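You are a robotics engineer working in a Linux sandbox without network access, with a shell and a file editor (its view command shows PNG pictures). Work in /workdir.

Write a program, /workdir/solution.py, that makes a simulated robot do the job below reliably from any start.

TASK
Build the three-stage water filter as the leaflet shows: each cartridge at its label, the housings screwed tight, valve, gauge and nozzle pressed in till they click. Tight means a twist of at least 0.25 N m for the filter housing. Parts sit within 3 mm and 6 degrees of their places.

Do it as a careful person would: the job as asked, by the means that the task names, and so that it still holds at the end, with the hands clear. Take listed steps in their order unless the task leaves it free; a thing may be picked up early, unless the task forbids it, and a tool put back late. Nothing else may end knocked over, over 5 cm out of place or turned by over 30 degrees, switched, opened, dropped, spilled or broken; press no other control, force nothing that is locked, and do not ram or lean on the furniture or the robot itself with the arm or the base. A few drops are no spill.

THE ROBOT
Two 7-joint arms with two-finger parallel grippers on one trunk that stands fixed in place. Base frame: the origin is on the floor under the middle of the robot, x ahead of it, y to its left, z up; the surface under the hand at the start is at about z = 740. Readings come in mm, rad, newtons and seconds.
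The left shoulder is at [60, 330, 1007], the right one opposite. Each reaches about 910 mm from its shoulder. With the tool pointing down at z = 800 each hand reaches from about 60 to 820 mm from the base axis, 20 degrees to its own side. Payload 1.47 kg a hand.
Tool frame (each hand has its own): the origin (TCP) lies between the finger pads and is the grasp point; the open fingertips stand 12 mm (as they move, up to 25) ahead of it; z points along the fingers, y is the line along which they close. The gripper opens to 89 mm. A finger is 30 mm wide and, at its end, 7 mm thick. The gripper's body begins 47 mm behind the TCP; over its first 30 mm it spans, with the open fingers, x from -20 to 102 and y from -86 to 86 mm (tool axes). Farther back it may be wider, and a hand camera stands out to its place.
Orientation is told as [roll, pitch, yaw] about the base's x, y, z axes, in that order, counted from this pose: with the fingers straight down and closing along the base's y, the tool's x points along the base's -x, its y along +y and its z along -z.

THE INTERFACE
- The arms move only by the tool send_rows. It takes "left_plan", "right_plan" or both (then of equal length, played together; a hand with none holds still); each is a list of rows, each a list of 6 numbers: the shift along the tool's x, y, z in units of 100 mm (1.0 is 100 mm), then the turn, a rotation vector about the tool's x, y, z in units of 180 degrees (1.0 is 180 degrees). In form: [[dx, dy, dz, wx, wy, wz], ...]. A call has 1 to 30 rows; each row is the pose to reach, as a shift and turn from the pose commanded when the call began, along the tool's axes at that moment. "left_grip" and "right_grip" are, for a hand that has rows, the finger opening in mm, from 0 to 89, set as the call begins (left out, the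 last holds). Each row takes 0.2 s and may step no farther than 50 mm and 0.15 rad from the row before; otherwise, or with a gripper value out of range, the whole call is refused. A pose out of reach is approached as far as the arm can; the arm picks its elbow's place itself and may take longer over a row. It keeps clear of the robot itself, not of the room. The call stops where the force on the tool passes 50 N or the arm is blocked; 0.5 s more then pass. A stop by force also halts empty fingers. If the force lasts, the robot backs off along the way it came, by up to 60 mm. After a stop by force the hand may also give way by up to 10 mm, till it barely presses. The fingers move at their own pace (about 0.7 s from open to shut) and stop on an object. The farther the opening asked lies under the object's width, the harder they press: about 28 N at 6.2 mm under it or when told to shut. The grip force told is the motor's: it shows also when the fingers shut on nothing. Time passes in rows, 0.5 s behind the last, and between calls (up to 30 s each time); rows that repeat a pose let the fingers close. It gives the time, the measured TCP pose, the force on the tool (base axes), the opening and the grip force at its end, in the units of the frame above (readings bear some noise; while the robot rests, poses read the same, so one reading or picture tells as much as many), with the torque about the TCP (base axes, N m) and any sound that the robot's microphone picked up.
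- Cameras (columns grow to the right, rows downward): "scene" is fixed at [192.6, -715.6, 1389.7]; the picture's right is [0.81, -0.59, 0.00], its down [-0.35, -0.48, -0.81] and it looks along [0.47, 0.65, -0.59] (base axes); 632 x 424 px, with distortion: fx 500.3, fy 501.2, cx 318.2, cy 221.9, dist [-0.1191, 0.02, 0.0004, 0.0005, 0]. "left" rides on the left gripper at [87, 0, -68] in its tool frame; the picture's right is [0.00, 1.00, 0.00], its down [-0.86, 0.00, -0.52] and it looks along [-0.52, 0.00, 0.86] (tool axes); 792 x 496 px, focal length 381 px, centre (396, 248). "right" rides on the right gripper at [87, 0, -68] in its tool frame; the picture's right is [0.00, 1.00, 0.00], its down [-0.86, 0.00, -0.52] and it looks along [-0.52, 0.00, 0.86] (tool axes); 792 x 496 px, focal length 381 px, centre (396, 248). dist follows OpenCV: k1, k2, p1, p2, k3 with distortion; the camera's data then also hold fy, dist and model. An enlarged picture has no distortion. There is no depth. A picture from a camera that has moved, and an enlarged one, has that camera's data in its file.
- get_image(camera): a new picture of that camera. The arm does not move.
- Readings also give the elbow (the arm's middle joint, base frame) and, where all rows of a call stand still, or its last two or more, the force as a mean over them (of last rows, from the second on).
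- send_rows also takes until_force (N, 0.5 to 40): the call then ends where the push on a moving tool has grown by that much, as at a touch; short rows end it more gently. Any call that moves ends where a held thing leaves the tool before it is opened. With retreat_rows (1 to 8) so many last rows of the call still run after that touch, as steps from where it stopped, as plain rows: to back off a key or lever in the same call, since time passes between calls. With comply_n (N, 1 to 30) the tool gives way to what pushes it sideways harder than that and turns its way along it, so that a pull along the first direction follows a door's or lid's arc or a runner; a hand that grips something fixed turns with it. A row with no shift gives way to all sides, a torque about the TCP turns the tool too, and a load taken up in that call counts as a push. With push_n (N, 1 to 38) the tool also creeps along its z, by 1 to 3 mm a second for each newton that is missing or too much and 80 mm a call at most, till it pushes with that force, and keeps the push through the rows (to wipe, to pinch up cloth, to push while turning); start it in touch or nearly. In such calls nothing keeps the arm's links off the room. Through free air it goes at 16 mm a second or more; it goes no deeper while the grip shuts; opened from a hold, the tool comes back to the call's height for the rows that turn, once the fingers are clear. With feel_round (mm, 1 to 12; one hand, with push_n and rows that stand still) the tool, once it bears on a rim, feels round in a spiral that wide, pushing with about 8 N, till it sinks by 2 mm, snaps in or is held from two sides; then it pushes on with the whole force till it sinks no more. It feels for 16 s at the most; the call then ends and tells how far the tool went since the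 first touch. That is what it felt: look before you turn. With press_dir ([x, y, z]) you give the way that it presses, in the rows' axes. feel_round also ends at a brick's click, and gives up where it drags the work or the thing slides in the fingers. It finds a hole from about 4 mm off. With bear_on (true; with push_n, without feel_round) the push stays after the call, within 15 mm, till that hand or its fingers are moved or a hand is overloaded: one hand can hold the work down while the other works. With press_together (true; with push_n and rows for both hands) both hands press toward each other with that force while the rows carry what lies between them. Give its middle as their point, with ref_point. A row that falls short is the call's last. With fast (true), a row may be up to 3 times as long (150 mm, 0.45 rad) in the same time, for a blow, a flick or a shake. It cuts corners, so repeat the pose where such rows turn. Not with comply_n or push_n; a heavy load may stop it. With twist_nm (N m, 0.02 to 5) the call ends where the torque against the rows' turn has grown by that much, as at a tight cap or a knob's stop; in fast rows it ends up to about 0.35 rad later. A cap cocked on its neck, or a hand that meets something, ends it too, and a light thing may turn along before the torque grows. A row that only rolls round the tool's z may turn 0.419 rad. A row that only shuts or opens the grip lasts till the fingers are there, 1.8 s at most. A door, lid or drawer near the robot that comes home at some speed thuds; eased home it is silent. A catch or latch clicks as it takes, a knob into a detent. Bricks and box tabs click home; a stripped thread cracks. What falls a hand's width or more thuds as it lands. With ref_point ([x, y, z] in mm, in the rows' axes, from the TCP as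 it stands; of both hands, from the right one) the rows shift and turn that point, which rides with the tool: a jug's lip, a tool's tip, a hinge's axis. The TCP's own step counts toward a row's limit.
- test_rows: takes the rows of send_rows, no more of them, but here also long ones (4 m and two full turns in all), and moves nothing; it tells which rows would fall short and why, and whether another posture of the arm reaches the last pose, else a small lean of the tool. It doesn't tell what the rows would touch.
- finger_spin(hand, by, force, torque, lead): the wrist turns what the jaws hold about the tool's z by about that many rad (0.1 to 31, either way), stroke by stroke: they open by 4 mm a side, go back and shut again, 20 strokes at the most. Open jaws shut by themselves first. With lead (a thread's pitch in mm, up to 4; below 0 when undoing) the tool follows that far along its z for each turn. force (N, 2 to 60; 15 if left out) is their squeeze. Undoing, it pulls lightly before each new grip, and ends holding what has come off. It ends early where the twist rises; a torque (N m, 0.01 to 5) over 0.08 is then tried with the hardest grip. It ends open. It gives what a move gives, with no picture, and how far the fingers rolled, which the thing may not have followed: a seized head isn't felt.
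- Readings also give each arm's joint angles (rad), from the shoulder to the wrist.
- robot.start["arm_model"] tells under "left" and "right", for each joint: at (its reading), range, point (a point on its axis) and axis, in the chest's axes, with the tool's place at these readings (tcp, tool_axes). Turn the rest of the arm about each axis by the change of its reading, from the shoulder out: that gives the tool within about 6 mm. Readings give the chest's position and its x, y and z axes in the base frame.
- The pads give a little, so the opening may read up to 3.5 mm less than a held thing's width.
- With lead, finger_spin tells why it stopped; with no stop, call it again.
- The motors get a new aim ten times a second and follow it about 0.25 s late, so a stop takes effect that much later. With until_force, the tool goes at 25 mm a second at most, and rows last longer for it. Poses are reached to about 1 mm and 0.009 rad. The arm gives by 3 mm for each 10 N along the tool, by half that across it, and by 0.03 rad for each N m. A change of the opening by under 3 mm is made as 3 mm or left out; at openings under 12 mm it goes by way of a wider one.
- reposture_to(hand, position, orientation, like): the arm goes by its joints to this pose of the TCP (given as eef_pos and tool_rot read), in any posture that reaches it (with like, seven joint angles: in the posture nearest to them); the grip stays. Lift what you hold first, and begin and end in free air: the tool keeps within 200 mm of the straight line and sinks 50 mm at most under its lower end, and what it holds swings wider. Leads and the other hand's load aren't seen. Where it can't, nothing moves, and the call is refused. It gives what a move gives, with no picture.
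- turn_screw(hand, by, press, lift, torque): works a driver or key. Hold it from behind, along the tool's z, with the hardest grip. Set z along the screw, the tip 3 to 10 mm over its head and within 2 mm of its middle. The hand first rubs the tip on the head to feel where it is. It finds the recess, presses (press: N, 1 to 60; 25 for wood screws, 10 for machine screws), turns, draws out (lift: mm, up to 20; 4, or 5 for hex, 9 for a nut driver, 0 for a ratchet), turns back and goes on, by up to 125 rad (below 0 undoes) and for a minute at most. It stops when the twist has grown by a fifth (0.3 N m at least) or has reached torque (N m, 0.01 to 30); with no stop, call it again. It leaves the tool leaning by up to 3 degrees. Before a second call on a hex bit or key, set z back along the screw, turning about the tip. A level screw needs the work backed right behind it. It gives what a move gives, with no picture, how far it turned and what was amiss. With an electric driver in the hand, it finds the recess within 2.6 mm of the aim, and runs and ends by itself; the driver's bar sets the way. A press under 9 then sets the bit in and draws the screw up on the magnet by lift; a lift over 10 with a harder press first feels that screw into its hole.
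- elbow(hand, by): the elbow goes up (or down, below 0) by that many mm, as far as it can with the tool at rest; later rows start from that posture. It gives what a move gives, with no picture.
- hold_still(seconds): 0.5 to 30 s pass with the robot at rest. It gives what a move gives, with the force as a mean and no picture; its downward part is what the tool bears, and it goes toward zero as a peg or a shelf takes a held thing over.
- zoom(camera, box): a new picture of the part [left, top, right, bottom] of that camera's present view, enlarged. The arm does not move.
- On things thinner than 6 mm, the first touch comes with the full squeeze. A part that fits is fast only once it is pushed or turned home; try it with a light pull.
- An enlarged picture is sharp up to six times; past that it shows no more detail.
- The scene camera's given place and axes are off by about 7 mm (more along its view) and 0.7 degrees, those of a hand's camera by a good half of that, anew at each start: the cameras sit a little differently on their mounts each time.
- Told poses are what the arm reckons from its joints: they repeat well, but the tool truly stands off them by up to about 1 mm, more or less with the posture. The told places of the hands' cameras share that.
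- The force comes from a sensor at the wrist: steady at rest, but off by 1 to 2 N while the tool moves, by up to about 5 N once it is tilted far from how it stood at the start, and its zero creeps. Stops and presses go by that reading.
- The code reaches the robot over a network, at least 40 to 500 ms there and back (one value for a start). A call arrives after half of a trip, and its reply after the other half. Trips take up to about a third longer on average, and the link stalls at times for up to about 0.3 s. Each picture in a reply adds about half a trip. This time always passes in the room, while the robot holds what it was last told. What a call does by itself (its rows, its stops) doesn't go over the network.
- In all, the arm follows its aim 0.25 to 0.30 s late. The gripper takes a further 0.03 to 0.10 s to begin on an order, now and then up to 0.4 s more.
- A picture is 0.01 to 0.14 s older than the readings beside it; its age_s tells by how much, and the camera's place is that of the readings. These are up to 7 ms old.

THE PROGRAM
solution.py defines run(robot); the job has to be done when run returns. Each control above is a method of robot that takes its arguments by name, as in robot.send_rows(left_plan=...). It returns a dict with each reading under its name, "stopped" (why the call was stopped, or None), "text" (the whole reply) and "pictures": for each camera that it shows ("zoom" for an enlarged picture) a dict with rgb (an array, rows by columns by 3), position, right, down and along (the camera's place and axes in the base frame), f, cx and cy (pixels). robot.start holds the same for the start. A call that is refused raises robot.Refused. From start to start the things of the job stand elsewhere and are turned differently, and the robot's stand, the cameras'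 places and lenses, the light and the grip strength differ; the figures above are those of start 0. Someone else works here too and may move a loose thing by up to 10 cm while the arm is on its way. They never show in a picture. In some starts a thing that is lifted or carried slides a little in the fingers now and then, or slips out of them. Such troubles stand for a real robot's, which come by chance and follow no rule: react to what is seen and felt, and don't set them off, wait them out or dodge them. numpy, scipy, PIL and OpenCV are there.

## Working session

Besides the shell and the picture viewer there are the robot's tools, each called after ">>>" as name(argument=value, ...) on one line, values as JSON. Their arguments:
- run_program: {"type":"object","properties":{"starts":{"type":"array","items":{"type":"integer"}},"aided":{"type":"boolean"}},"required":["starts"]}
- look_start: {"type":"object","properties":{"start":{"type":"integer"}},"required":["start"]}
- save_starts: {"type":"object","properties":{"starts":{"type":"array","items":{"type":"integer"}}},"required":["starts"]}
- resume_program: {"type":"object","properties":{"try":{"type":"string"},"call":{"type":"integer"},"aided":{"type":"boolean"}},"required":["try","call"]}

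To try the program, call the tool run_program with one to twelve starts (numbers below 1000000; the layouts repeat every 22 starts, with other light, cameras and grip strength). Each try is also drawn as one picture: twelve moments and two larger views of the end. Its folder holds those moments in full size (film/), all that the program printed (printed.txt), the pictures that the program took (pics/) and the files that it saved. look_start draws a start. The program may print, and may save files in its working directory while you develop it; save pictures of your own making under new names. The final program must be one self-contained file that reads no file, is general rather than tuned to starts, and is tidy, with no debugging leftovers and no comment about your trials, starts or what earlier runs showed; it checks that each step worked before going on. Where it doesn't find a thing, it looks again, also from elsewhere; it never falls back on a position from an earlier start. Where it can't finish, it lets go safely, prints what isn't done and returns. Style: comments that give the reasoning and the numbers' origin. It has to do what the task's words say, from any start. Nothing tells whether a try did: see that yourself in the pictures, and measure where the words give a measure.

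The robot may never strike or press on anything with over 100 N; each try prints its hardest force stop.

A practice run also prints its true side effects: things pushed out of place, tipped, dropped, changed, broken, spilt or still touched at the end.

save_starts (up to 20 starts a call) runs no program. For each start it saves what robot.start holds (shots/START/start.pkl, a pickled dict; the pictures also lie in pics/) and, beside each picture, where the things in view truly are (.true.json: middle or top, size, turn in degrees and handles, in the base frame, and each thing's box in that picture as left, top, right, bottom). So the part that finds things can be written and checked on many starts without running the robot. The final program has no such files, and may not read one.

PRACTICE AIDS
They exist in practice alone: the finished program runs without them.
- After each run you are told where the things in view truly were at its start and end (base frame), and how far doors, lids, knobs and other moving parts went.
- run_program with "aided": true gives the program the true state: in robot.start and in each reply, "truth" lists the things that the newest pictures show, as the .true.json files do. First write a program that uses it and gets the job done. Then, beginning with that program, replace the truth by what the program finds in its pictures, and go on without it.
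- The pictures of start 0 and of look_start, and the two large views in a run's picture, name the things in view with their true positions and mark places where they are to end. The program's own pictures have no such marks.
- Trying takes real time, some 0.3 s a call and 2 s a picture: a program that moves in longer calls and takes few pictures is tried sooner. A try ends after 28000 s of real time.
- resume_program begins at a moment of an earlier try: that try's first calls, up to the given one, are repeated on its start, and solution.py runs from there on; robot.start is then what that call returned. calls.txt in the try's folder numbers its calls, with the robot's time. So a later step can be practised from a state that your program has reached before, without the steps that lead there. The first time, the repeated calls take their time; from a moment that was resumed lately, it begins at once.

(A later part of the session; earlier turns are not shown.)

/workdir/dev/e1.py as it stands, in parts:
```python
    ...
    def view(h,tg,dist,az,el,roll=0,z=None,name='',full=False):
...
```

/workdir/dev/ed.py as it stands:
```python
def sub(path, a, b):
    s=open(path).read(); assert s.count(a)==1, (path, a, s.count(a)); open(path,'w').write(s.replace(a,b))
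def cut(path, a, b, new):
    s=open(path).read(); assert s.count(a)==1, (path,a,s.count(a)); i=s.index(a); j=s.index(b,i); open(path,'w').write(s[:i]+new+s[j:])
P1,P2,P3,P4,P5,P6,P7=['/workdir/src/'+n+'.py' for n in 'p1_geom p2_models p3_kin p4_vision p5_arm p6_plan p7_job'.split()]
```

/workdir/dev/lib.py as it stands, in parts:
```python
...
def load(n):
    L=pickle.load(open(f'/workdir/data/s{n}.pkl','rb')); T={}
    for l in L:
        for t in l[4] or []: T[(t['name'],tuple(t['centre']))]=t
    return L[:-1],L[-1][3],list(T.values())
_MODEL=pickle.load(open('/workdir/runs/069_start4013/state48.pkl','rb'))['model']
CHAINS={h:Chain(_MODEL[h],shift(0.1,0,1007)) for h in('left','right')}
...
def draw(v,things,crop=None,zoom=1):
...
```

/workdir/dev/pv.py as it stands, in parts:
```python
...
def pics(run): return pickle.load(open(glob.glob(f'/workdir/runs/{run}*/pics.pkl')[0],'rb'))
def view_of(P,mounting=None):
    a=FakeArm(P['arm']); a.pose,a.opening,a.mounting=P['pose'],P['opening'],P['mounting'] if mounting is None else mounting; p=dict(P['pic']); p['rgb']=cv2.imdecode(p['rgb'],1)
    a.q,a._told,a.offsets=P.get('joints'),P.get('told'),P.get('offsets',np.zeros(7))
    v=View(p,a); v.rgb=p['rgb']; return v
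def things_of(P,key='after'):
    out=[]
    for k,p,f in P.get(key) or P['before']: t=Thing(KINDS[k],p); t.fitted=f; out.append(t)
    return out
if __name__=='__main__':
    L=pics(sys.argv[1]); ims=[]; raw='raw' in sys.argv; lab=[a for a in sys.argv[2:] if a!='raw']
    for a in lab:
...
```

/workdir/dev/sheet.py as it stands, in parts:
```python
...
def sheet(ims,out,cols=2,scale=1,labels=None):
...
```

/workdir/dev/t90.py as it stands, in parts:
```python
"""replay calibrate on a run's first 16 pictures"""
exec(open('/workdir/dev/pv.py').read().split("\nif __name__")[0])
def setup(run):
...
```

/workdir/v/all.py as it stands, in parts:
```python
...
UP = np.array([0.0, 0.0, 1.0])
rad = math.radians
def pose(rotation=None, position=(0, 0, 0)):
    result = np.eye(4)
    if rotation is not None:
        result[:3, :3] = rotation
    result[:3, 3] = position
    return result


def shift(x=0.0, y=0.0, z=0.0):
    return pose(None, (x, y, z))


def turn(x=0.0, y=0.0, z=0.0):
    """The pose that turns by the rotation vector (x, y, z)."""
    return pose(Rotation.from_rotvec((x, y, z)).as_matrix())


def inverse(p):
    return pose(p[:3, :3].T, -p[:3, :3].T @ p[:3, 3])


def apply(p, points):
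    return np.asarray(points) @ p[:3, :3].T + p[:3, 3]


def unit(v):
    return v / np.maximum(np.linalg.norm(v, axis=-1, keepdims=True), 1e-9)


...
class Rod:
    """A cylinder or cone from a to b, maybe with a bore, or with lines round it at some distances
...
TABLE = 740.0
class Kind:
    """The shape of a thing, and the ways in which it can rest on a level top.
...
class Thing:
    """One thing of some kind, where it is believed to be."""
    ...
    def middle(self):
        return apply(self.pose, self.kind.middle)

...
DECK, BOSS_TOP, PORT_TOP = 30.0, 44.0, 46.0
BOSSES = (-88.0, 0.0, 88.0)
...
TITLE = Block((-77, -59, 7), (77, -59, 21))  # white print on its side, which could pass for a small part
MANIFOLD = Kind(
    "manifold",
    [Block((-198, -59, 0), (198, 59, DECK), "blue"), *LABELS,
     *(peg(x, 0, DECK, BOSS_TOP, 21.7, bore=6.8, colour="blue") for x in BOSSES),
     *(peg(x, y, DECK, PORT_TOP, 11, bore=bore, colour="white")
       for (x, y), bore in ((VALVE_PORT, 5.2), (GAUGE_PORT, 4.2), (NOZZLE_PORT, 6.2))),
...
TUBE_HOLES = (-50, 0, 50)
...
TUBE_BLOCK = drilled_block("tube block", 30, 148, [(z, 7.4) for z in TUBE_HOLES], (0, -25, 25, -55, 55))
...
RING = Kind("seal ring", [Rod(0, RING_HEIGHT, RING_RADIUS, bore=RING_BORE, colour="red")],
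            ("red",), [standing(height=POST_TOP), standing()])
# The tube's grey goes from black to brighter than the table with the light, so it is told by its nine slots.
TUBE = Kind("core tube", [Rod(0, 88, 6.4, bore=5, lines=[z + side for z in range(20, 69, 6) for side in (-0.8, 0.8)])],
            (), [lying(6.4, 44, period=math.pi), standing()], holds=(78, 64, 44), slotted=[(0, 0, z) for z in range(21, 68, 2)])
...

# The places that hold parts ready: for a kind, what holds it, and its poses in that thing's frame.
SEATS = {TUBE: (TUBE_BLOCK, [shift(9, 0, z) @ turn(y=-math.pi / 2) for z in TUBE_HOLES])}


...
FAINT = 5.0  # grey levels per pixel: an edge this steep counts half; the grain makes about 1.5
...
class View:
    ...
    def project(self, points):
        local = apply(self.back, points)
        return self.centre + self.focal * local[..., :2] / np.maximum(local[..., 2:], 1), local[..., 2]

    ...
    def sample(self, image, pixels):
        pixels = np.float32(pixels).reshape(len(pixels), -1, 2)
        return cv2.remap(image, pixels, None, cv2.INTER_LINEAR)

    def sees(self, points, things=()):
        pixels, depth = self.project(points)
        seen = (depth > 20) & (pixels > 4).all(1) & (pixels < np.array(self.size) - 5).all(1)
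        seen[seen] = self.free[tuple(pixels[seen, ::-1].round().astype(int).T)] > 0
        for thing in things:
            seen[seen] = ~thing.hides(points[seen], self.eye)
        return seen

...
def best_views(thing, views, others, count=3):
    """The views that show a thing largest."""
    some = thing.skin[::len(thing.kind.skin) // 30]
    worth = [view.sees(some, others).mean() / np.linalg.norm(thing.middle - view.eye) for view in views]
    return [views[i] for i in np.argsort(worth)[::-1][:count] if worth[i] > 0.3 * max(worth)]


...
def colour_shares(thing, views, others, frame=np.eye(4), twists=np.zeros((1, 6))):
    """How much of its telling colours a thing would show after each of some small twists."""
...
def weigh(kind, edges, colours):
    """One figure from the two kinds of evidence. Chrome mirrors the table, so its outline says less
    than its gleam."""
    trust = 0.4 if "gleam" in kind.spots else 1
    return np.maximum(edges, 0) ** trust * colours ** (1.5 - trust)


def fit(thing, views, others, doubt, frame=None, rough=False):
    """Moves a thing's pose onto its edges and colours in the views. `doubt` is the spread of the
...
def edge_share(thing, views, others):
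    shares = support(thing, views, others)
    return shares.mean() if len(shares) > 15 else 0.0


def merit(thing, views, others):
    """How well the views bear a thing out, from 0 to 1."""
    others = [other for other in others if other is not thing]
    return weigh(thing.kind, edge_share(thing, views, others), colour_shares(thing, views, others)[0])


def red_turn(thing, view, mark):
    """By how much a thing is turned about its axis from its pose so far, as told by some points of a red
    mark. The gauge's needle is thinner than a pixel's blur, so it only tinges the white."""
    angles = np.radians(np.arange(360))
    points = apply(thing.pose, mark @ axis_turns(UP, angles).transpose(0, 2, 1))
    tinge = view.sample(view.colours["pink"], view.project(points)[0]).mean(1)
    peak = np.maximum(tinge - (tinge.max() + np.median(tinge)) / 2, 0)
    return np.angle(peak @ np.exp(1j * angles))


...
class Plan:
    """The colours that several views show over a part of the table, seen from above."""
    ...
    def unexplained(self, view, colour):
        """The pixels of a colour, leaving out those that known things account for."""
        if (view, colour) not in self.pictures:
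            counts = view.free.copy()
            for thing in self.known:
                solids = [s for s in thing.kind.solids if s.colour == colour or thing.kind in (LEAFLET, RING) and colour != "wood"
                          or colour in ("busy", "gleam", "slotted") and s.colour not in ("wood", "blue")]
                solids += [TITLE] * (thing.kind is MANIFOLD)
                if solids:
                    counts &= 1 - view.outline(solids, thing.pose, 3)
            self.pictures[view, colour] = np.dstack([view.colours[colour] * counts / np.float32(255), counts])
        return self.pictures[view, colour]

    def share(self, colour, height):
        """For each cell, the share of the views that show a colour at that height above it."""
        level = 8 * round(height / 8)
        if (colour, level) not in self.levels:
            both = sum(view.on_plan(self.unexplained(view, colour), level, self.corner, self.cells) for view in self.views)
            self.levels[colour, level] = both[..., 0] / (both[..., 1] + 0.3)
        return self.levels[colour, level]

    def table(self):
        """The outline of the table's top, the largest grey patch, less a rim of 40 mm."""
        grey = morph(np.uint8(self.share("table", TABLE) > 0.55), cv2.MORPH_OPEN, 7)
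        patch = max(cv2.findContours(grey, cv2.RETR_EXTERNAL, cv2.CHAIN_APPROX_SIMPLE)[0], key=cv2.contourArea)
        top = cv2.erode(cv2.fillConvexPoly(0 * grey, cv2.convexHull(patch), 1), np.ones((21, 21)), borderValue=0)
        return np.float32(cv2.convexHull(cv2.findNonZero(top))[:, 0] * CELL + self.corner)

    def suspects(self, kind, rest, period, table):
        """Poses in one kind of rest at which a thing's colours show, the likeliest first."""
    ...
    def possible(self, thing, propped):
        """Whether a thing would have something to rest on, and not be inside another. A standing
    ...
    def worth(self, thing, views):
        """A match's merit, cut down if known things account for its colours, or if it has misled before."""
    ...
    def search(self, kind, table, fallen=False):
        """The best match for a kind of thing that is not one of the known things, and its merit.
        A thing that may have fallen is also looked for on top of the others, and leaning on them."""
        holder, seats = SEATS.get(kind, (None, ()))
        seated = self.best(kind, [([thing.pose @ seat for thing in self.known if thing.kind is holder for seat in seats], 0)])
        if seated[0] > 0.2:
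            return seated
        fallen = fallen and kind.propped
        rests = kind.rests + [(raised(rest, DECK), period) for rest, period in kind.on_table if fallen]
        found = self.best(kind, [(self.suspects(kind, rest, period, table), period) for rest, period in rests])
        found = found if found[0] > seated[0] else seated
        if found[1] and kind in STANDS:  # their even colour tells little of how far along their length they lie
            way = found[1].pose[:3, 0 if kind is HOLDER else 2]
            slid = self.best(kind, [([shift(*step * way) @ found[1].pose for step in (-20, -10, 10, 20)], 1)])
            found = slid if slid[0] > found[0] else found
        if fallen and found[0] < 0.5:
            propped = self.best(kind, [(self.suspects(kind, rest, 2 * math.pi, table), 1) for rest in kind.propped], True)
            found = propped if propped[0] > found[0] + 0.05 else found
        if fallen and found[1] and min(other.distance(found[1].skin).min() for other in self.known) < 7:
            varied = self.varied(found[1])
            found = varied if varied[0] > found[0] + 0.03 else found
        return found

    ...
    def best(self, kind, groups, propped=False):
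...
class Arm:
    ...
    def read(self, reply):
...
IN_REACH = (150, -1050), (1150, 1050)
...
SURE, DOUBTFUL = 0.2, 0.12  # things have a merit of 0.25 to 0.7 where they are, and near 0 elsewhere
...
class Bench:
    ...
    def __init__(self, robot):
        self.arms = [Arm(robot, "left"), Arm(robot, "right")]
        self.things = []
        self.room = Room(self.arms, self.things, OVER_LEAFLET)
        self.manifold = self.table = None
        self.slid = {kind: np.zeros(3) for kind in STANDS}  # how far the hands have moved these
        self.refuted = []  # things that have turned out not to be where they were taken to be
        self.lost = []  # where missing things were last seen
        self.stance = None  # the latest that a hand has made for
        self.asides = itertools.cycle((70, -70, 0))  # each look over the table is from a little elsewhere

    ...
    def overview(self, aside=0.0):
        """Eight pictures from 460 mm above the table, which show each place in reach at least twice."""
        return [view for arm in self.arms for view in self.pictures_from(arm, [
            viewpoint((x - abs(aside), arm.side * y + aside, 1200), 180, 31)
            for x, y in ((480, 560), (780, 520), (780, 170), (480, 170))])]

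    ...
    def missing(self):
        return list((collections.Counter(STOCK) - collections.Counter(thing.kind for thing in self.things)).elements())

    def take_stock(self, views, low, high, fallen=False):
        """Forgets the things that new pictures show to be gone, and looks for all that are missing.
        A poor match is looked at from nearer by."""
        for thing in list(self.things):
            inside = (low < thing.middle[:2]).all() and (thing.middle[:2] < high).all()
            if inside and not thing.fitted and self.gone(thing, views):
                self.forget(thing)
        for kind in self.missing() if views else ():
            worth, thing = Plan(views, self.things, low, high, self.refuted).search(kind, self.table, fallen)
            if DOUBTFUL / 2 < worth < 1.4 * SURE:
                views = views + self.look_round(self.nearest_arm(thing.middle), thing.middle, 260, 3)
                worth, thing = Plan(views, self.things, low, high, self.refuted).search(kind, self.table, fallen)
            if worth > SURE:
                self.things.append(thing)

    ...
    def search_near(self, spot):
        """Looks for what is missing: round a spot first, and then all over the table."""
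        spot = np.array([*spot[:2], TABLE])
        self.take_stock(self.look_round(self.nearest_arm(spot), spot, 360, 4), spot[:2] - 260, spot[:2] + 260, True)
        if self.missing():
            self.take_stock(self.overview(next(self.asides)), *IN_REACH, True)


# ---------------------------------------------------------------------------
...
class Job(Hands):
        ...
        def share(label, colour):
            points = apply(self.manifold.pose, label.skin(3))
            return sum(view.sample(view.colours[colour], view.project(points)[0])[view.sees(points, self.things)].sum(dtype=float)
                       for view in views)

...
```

View /workdir/v/a.png

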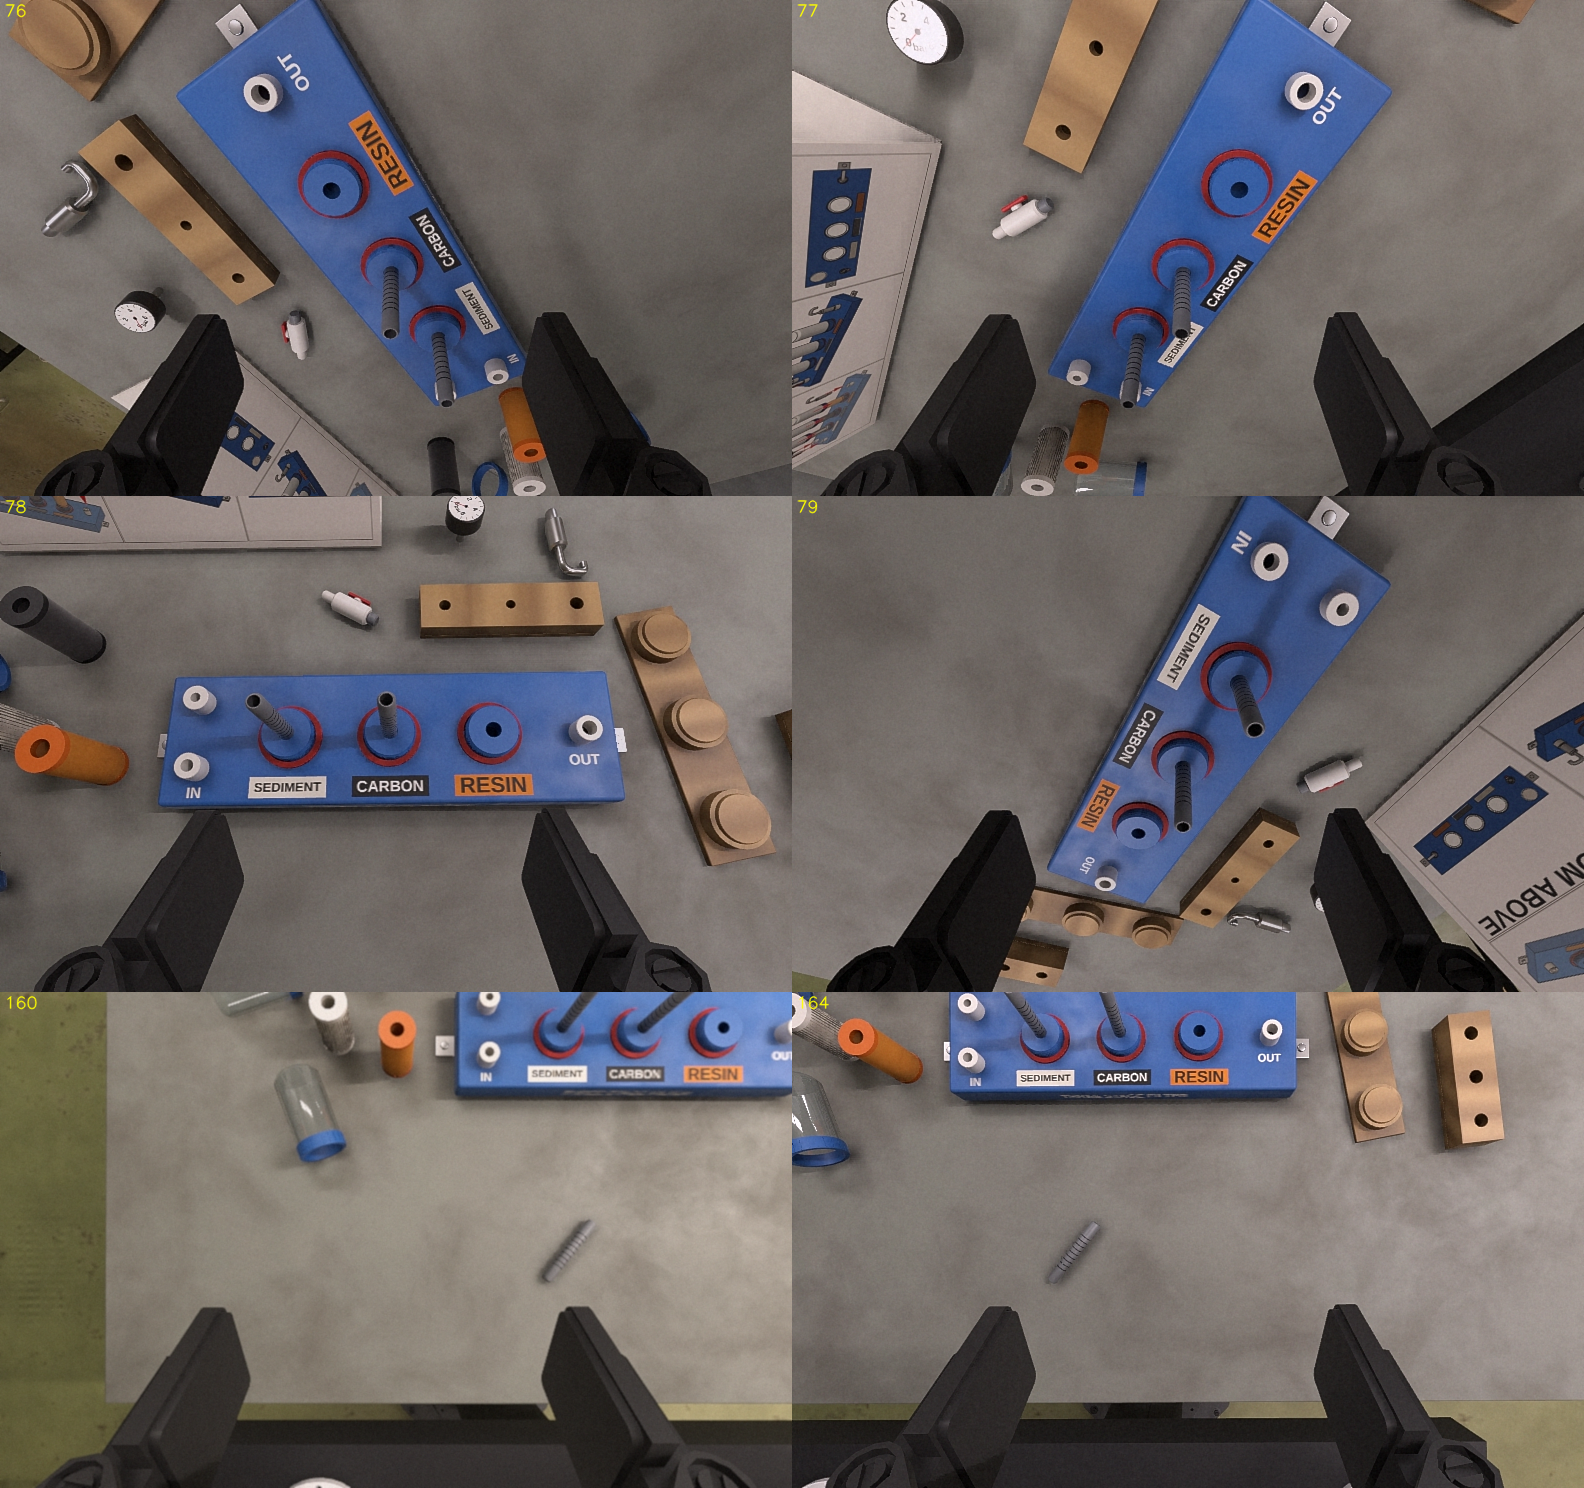

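```bash
cd /workdir; cat > dev/t95.py <<'E'
exec(open('/workdir/dev/pv.py').read().split("\nif __name__")[0])
L=pics('069_start4013'); table=pickle.load(open('/workdir/runs/069_start4013/state705.pkl','rb'))['table']
print(table.round().tolist())
V=[view_of(P) for P in L[157:165]]; T=things_of(L[164],'before')
print([(t.kind.name[:9],t.middle.round().tolist()) for t in T if t.kind is TUBE])
P=Plan(V,T,*IN_REACH)
true=Thing(TUBE,shift(395,34,TABLE)@turn(z=rad(-129))@TUBE.rests[0][0])
for yaw in (-129,-39):
    true=Thing(TUBE,shift(395,34,TABLE)@turn(z=rad(yaw))@TUBE.rests[0][0]); vs=best_views(true,V,T,4)
    fit(true,vs,T,(5,5,0,0,0,.1)); print(true.middle,len(vs),'merit',merit(true,vs,T),[(round(edge_share(true,[v],T),2),colour_shares(true,[v],T).round(2)) for v in vs],'worth',P.worth(true,vs))
for rest,period in TUBE.rests:
    S=list(P.suspects(TUBE,rest,period,table)); S=[Thing(TUBE,s) for s in S]
    print([(s.middle[:2].round().tolist()) for s in S if P.possible(s,False)][:20])
w,t=P.search(TUBE,table,True); print(w,t.middle,t.pose[:3,2])
sh=P.share('slotted',746); cv2.imwrite('/workdir/v/b.png',cv2.resize(np.uint8(255*np.clip(sh,0,1)).T[::-1,::-1],None,fx=2,fy=2))
sheet([cv2.cvtColor(np.uint8(255*P.unexplained(v,'slotted')[...,0]),cv2.COLOR_GRAY2BGR)//2+v.rgb[...,::-1]//2 for v in (V[2],V[3],V[6],V[7])],'/workdir/v/a.png',cols=2)
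E
python3 dev/t95.py; python3 - <<'E'
exec(open('/workdir/dev/pv.py').read().split("\nif __name__")[0])
L=pics('069_start4013')
for i in (165,166,167,172,173,174,125): 
    v=view_of(L[i]); d=v.frame[:3,2]; print(i,(v.eye+d*(746-v.eye[2])/d[2]).round())
E
```

```text
[[1038.0, 342.0], [1034.0, 478.0], [1030.0, 546.0], [1018.0, 550.0], [398.0, 550.0], [250.0, 546.0], [246.0, 486.0], [226.0, -102.0], [218.0, -338.0], [214.0, -458.0], [214.0, -542.0], [226.0, -566.0], [250.0, -606.0], [254.0, -610.0], [474.0, -610.0], [778.0, -606.0], [966.0, -602.0], [1026.0, -598.0], [1030.0, -474.0], [1038.0, 6.0]]
[('core tube', [639.0, 58.0, 814.0]), ('core tube', [639.0, -30.0, 814.0])]
[398.14  34.01 746.4 ] 2 merit 0.033050672974846956 [(np.float64(0.07), array([0.45])), (np.float64(0.01), array([0.38]))] worth 0.033050672974846956
[391.3   30.32 746.4 ] 2 merit 0.1598166737340135 [(np.float64(0.12), array([1.])), (np.float64(0.21), array([0.88]))] worth 0.1598166737340135
[[410.0, 26.0], [406.0, 30.0], [382.0, 46.0], [382.0, 42.0], [406.0, 26.0], [574.0, -62.0], [574.0, -34.0], [406.0, 26.0], [390.0, 38.0], [406.0, 26.0], [410.0, 22.0], [386.0, 42.0], [382.0, 46.0], [414.0, 18.0], [414.0, 14.0], [398.0, 22.0], [414.0, 26.0], [394.0, 42.0], [378.0, 38.0], [418.0, 22.0]]
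[[218.0, -346.0], [218.0, -322.0], [422.0, 2.0], [218.0, -382.0], [382.0, 34.0], [714.0, -286.0], [526.0, -326.0], [766.0, 14.0], [382.0, 62.0], [754.0, -250.0], [666.0, 326.0], [766.0, -282.0], [230.0, -2.0], [742.0, -218.0], [742.0, -142.0], [742.0, -126.0], [674.0, -262.0], [586.0, -406.0], [598.0, -266.0], [550.0, -410.0]]
0.21787402168890166 [395.73  37.85 746.4 ] [-0.77  0.64  0.  ]
165 [394.  36. 746.]
166 [394.  37. 746.]
167 [395.  35. 746.]
172 [396.  29. 746.]
173 [395.  29. 746.]
174 [397.  26. 746.]
125 [350.  90. 746.]
```

View /workdir/v/a.png

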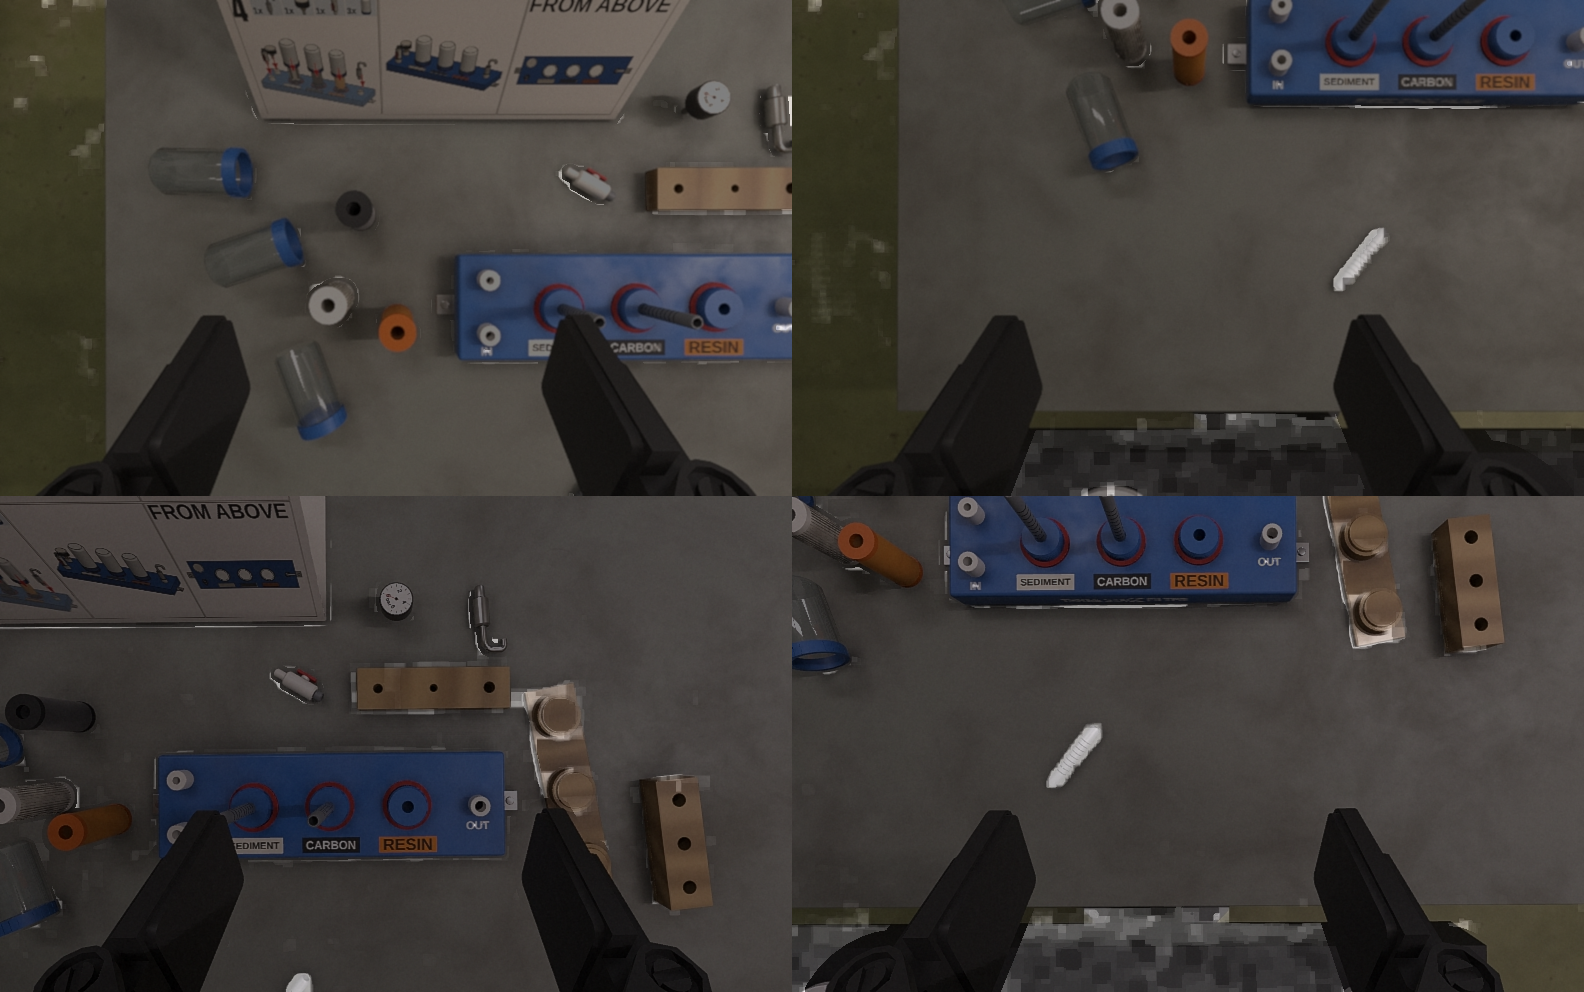

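```bash
cd /workdir; cat > dev/t96.py <<'E'
exec(open('/workdir/dev/pv.py').read().split("\nif __name__")[0])
L=pics('069_start4013'); table=pickle.load(open('/workdir/runs/069_start4013/state705.pkl','rb'))['table']
V=[view_of(P) for P in L[157:168]]; T=things_of(L[164],'before')
P=Plan(V,T,*IN_REACH)
w,t=P.search(TUBE,table,True); print(w,t.middle,t.pose[:3,2])
vs=best_views(t,V,T,4); print([V.index(v) for v in vs],[(round(edge_share(t,[v],T),2),colour_shares(t,[v],T).round(2)) for v in vs])
ims=[draw(v,[t],(t.middle,260),3) for v in vs[:3]]+[draw(v,[],(t.middle,260),3) for v in vs[:3]]
sheet(ims,'/workdir/v/a.png',cols=3)
V=[view_of(P) for P in L[76:83]]; T=things_of(L[79],'before'); P=Plan(V,T,*IN_REACH)
w,t=P.search(TUBE,table,True); print(w,t.middle,t.pose[:3,2])
t=Thing(TUBE,T[0].pose@shift(0,0,DECK)); vs=best_views(t,V,T,4); fit(t,vs,T,(2,2,0,0,0,0)); print(t.middle,P.worth(t,vs),[(round(edge_share(t,[v],T),2),colour_shares(t,[v],T).round(2)) for v in vs])
E
python3 dev/t96.py
```

```text
0.18610120894607965 [392.27  31.11 746.4 ] [-0.79  0.62  0.  ]
[8, 9, 10, 7] [(np.float64(0.18), array([0.99])), (np.float64(0.27), array([0.99])), (np.float64(0.1), array([0.98])), (np.float64(0.2), array([1.]))]
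0.34641092160707293 [594.65 543.55 784.  ] [0. 0. 1.]
[636.8  -29.27 814.  ] 0.0 [(np.float64(0.49), array([0.18])), (np.float64(0.26), array([0.72])), (np.float64(0.83), array([0.49])), (np.float64(0.48), array([0.52]))]
```

View /workdir/v/a.png

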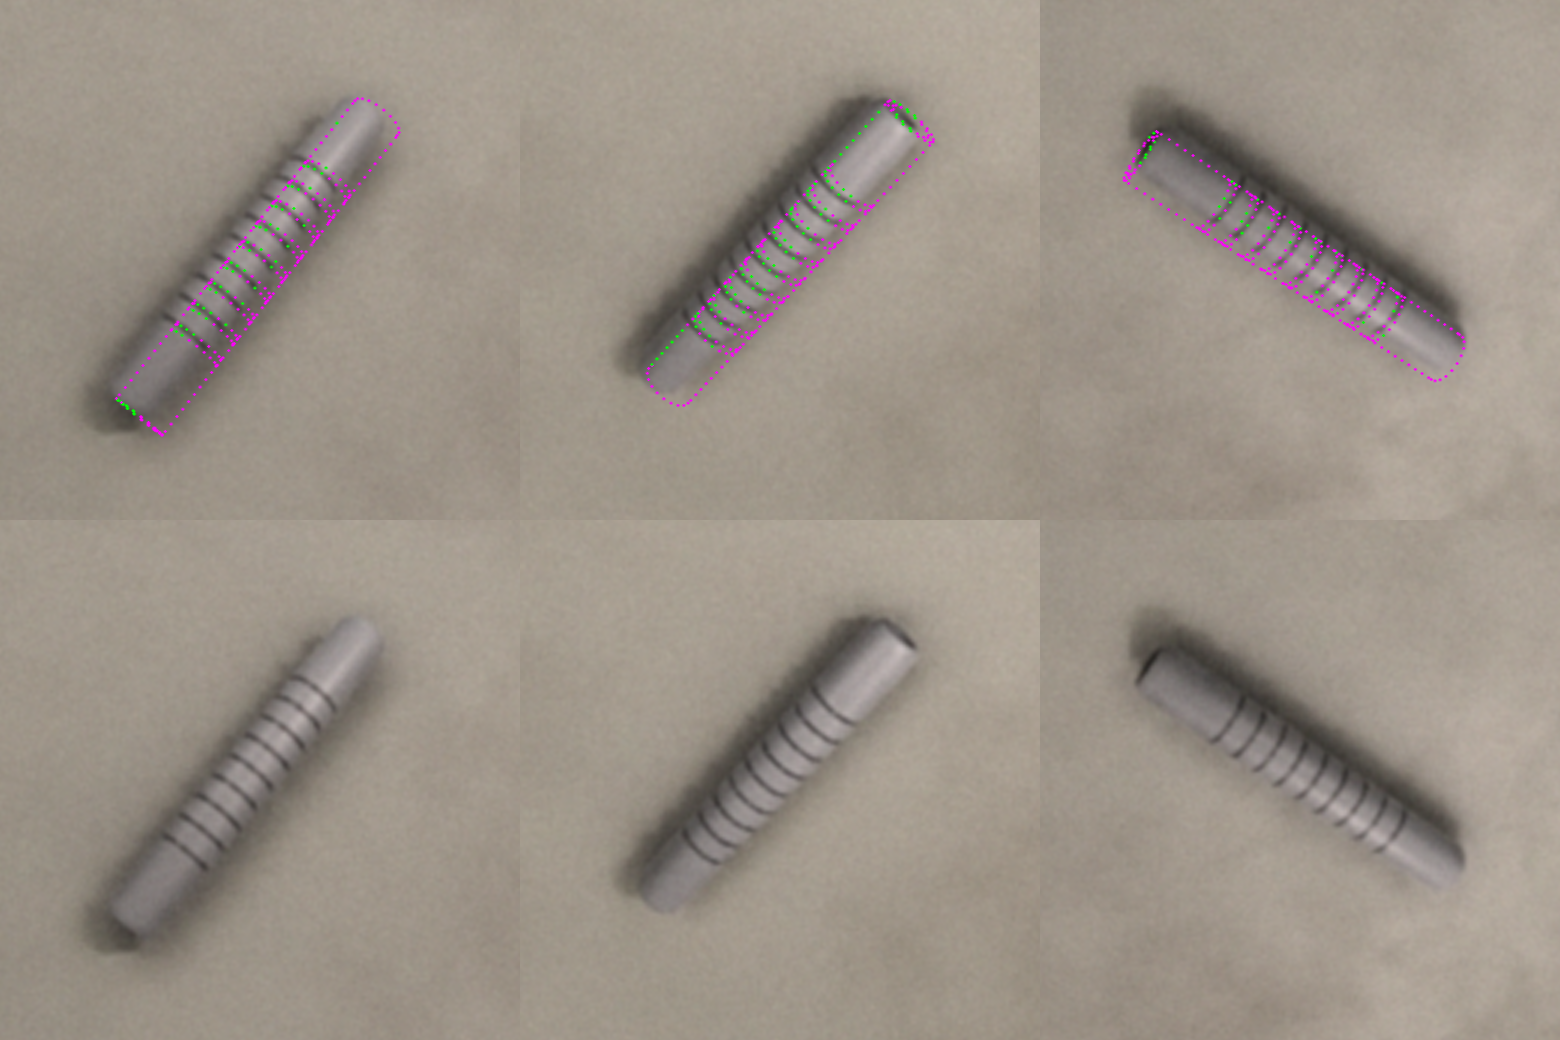

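```bash
cd /workdir; python3 - <<'E'
exec(open('/workdir/dev/ed.py').read())
cut(P4,'def merit(','def red_turn(','''def slot_share(tube, view):
    """How well the brightness along a tube repeats at the pitch of its slots, and not at half of it."""
    front = 6 * unit(apply(inverse(tube.pose), view.eye) * (1, 1, 0))
    points = apply(tube.pose, front + np.arange(SLOTS.start - 3, SLOTS.stop + 2, SLOTS.step / 12)[:, None] * UP)
    pixels = view.project(points)[0]
    along_it = np.hstack([view.sample(image, pixels).sum(2) for image in view.slopes]) @ unit(pixels[-1] - pixels[0])
    whole, half = (along_it[lag:] @ along_it[:-lag] / (along_it @ along_it + len(points) * FAINT ** 2) for lag in (12, 6))
    return (whole - max(half, 0)) * view.sees(points).mean()


def merit(thing, views, others):
    """How well the views bear a thing out, from 0 to 1. A tube's outline may be lost against the table."""
    others = [other for other in others if other is not thing]
    slots = np.mean([slot_share(thing, view) for view in views]) if thing.kind is TUBE and views else 0
    return weigh(thing.kind, max(edge_share(thing, views, others), 0.6 * slots), colour_shares(thing, views, others)[0])


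''')
sub(P2,'''TUBE = Kind("core tube", [Rod(0, 88, 6.4, bore=5, lines=[z + side for z in range(20, 69, 6) for side in (-0.8, 0.8)])],''','''SLOTS = range(20, 69, 6)
TUBE = Kind("core tube", [Rod(0, 88, 6.4, bore=5, lines=[z + side for z in SLOTS for side in (-0.8, 0.8)])],''')
E
cat > dev/t97.py <<'E'
exec(open('/workdir/dev/pv.py').read().split("\nif __name__")[0])
L=pics('069_start4013'); table=pickle.load(open('/workdir/runs/069_start4013/state705.pkl','rb'))['table']
V=[view_of(P) for P in L[157:168]]; T=things_of(L[164],'before')
P=Plan(V,T,*IN_REACH)
w,t=P.search(TUBE,table,True); print(w,t.middle,t.pose[:3,2])
vs=best_views(t,V,T,6); print([V.index(v) for v in vs],[(round(float(edge_share(t,[v],T)),2),round(float(slot_share(t,v)),2)) for v in vs])
rng=np.random.default_rng(0); s=[]
for i in range(3000):
    v=V[rng.integers(len(V))]; d=v.frame[:3,2]; c=v.eye+d*(746-v.eye[2])/d[2]
    g=Thing(TUBE,shift(*c[:2]+rng.normal(size=2)*120,TABLE)@turn(z=rng.uniform(0,6.3))@TUBE.rests[0][0])
    if np.linalg.norm(g.middle-t.middle)>60: s.append((slot_share(g,v),*g.middle[:2]))
print(np.array(sorted(s)[-8:]))
V=[view_of(P) for P in L[76:80]]; T=things_of(L[79],'before'); P=Plan(V,T,*IN_REACH)
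print([(t.middle.round().tolist(),t.fitted) for t in T if t.kind is TUBE])
t=Thing(TUBE,T[0].pose@shift(0,0,DECK)); vs=best_views(t,V,T,4); fit(t,vs,T,(2,2,0,0,0,0)); print(t.middle,P.worth(t,vs),merit(t,vs,T),[(round(edge_share(t,[v],T),2),round(float(slot_share(t,v)),2)) for v in vs])
sheet([cv2.cvtColor(np.uint8(255*P.unexplained(v,'slotted')[...,0]),cv2.COLOR_GRAY2BGR)//2+v.rgb[...,::-1]//2*P.unexplained(v,'slotted')[...,1:].astype(np.uint8) for v in V],'/workdir/v/a.png',cols=2)
E
python3 dev/t97.py
```

```text
0.4357443480484114 [392.27  31.11 746.4 ] [-0.79  0.62  0.  ]
[8, 9, 10, 7, 3] [(0.18, 0.74), (0.27, 0.75), (0.1, 0.68), (0.2, 0.75), (0.2, 0.65)]
[[   0.09  582.07 -317.26]
 [   0.1   597.33  -98.08]
 [   0.18  565.23 -332.53]
 [   0.28  608.86  -34.12]
 [   0.32  622.2  -189.22]
 [   0.37  607.53 -211.56]
 [   0.38  605.07 -136.12]
 [   0.54  592.5  -115.27]]
[([639.0, 58.0, 814.0], True), ([539.0, -437.0, 790.0], False)]
[640.62 -30.33 814.  ] 0.1128613868095657 0.2858206174787776 [(np.float64(0.35), -0.13), (np.float64(0.58), 0.74), (np.float64(0.57), 0.72), (np.float64(0.02), 0.34)]
```

View /workdir/v/a.png

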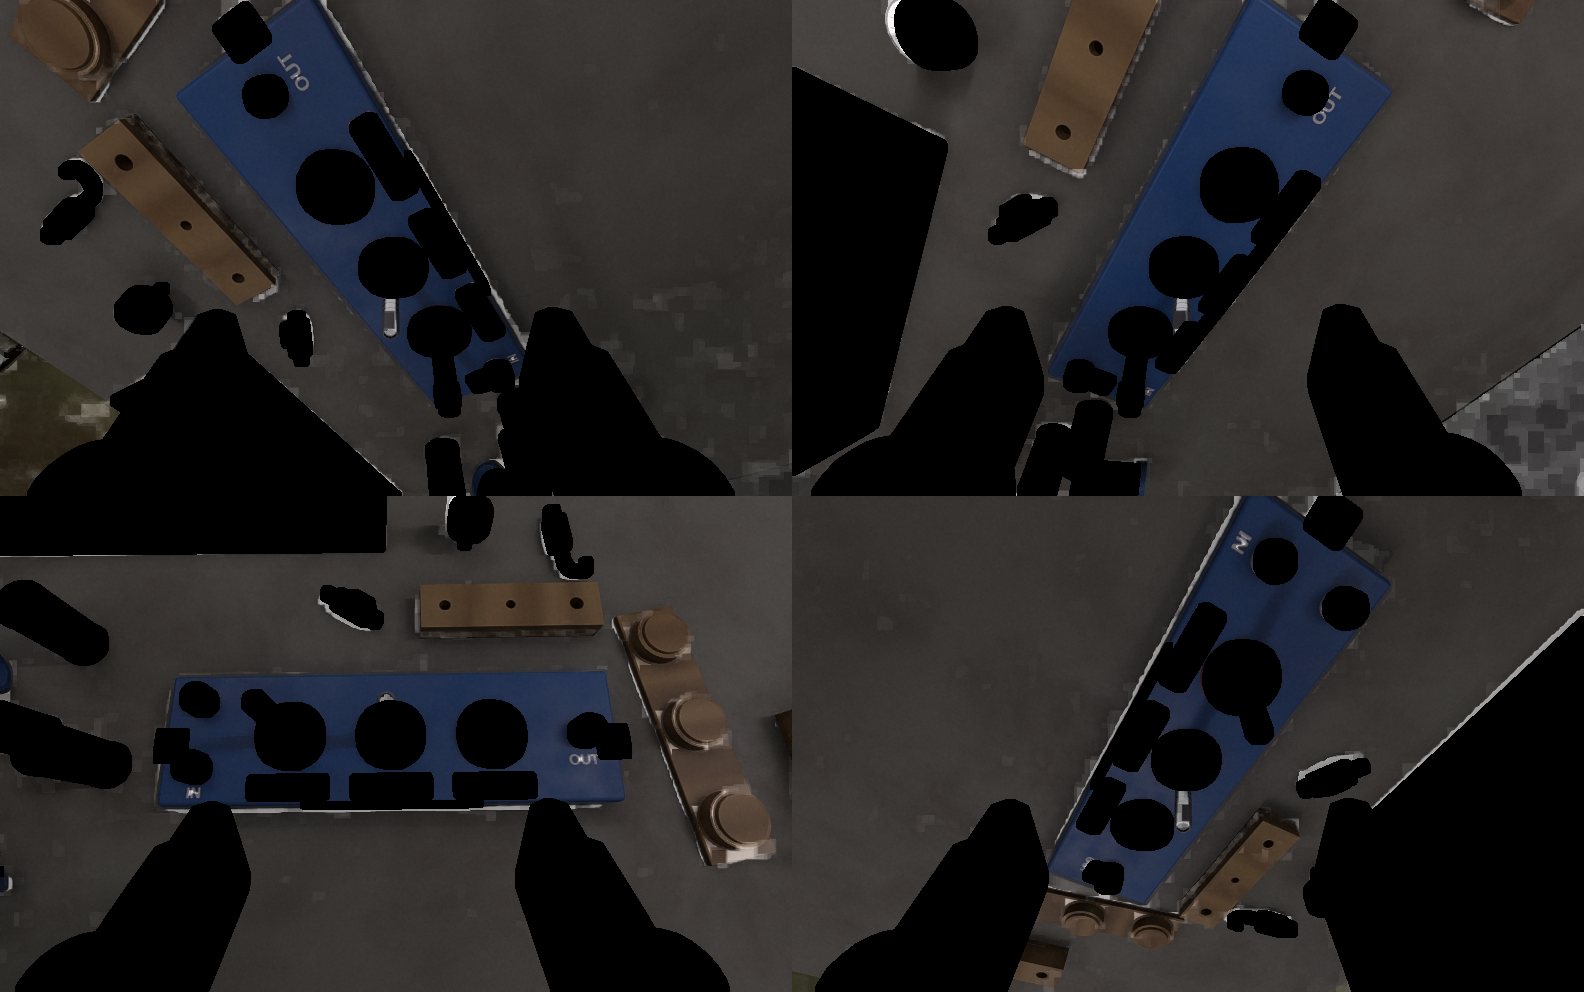

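```bash
cd /workdir; python3 - <<'E'
exec(open('/workdir/dev/ed.py').read())
sub(P4,'''                solids += [TITLE] * (thing.kind is MANIFOLD)
                if solids:
''','''                solids += [TITLE] * (thing.kind is MANIFOLD)
                if solids and not (colour == "slotted" and thing.kind is RING and thing.fitted):  # a tube may stand in it
''')
sub(P2,'''# The places that hold parts ready: for a kind, what holds it, and its poses in that thing's frame.
SEATS = {TUBE: (TUBE_BLOCK, [shift(9, 0, z) @ turn(y=-math.pi / 2) for z in TUBE_HOLES])}
''','''# The holes in which a core tube can stand, as its poses in the frames of the things that have them.
TUBE_SEATS = {TUBE_BLOCK: [shift(9, 0, z) @ turn(y=-math.pi / 2) for z in TUBE_HOLES],
              MANIFOLD: [shift(x, 0, DECK) for x in BOSSES]}
''')
sub(P4,'''        holder, seats = SEATS.get(kind, (None, ()))
        seated = self.best(kind, [([thing.pose @ seat for thing in self.known if thing.kind is holder for seat in seats], 0)])
''','''        holders = [thing for thing in self.known if kind is TUBE and (fallen or not thing.fitted)]
        seated = self.best(kind, [([thing.pose @ seat for thing in holders for seat in TUBE_SEATS.get(thing.kind, ())], 0)])
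''')
sub(P7,'''        self.stance = None  # the latest''','''        self.fruitless = 0  # how many searches in a row have left something missing
        self.stance = None  # the latest''')
sub(P7,'''        A poor match is looked at from nearer by."""''','''        A poor match is looked at from nearer by, and will do if a long search has found no better one."""''')
sub(P7,'''            if worth > SURE:
                self.things.append(thing)''','''            if worth > SURE * 0.8 ** min(self.fruitless, 3):
                self.things.append(thing)''')
sub(P7,'''            self.take_stock(self.overview(next(self.asides)), *IN_REACH, True)
''','''            self.take_stock(self.overview(next(self.asides)), *IN_REACH, True)
        self.fruitless = self.fruitless + 1 if self.missing() else 0
''')
E
grep -n "SEATS" src/*.py dev/shim.py; cat > dev/t98.py <<'E'
exec(open('/workdir/dev/pv.py').read().split("\nif __name__")[0])
L=pics('069_start4013'); table=pickle.load(open('/workdir/runs/069_start4013/state705.pkl','rb'))['table']
for a,b in ((76,80),(83,91),(153,157),(157,165)):
    V=[view_of(P) for P in L[a:b]]; T=things_of(L[b-1],'before'); P=Plan(V,T,(380,-290),(900,230))
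    w,t=P.search(TUBE,table,True); print(a,round(w,2),t and t.middle)
E
python3 dev/t98.py; export OMP_NUM_THREADS=1 OPENBLAS_NUM_THREADS=1; cp -r data/w0.pkl /tmp/; (FALSE=1 python3 dev/t1.py 0 1 2 3 4 5 6 7 8 9 10 > v/o1.txt 2>&1 &  FALSE=1 python3 dev/t1.py 11 12 13 14 15 16 17 18 19 20 21 > v/o2.txt 2>&1; wait); cat v/o1.txt v/o2.txt
```

```text
src/p2_models.py:207:TUBE_SEATS = {TUBE_BLOCK: [shift(9, 0, z) @ turn(y=-math.pi / 2) for z in TUBE_HOLES],
src/p4_vision.py:393:        seated = self.best(kind, [([thing.pose @ seat for thing in holders for seat in TUBE_SEATS.get(thing.kind, ())], 0)])
76 0.28 [640.7  -30.38 814.  ]
83 0.59 [639.24 -29.34 814.  ]
153 0.08 [ 763.61 -273.71  746.4 ]
157 0.38 [399.39  31.43 746.4 ]
Still running in the background as job /tmp/bash_jobs.1000/656da9c9bd60 (pid 18290).
```

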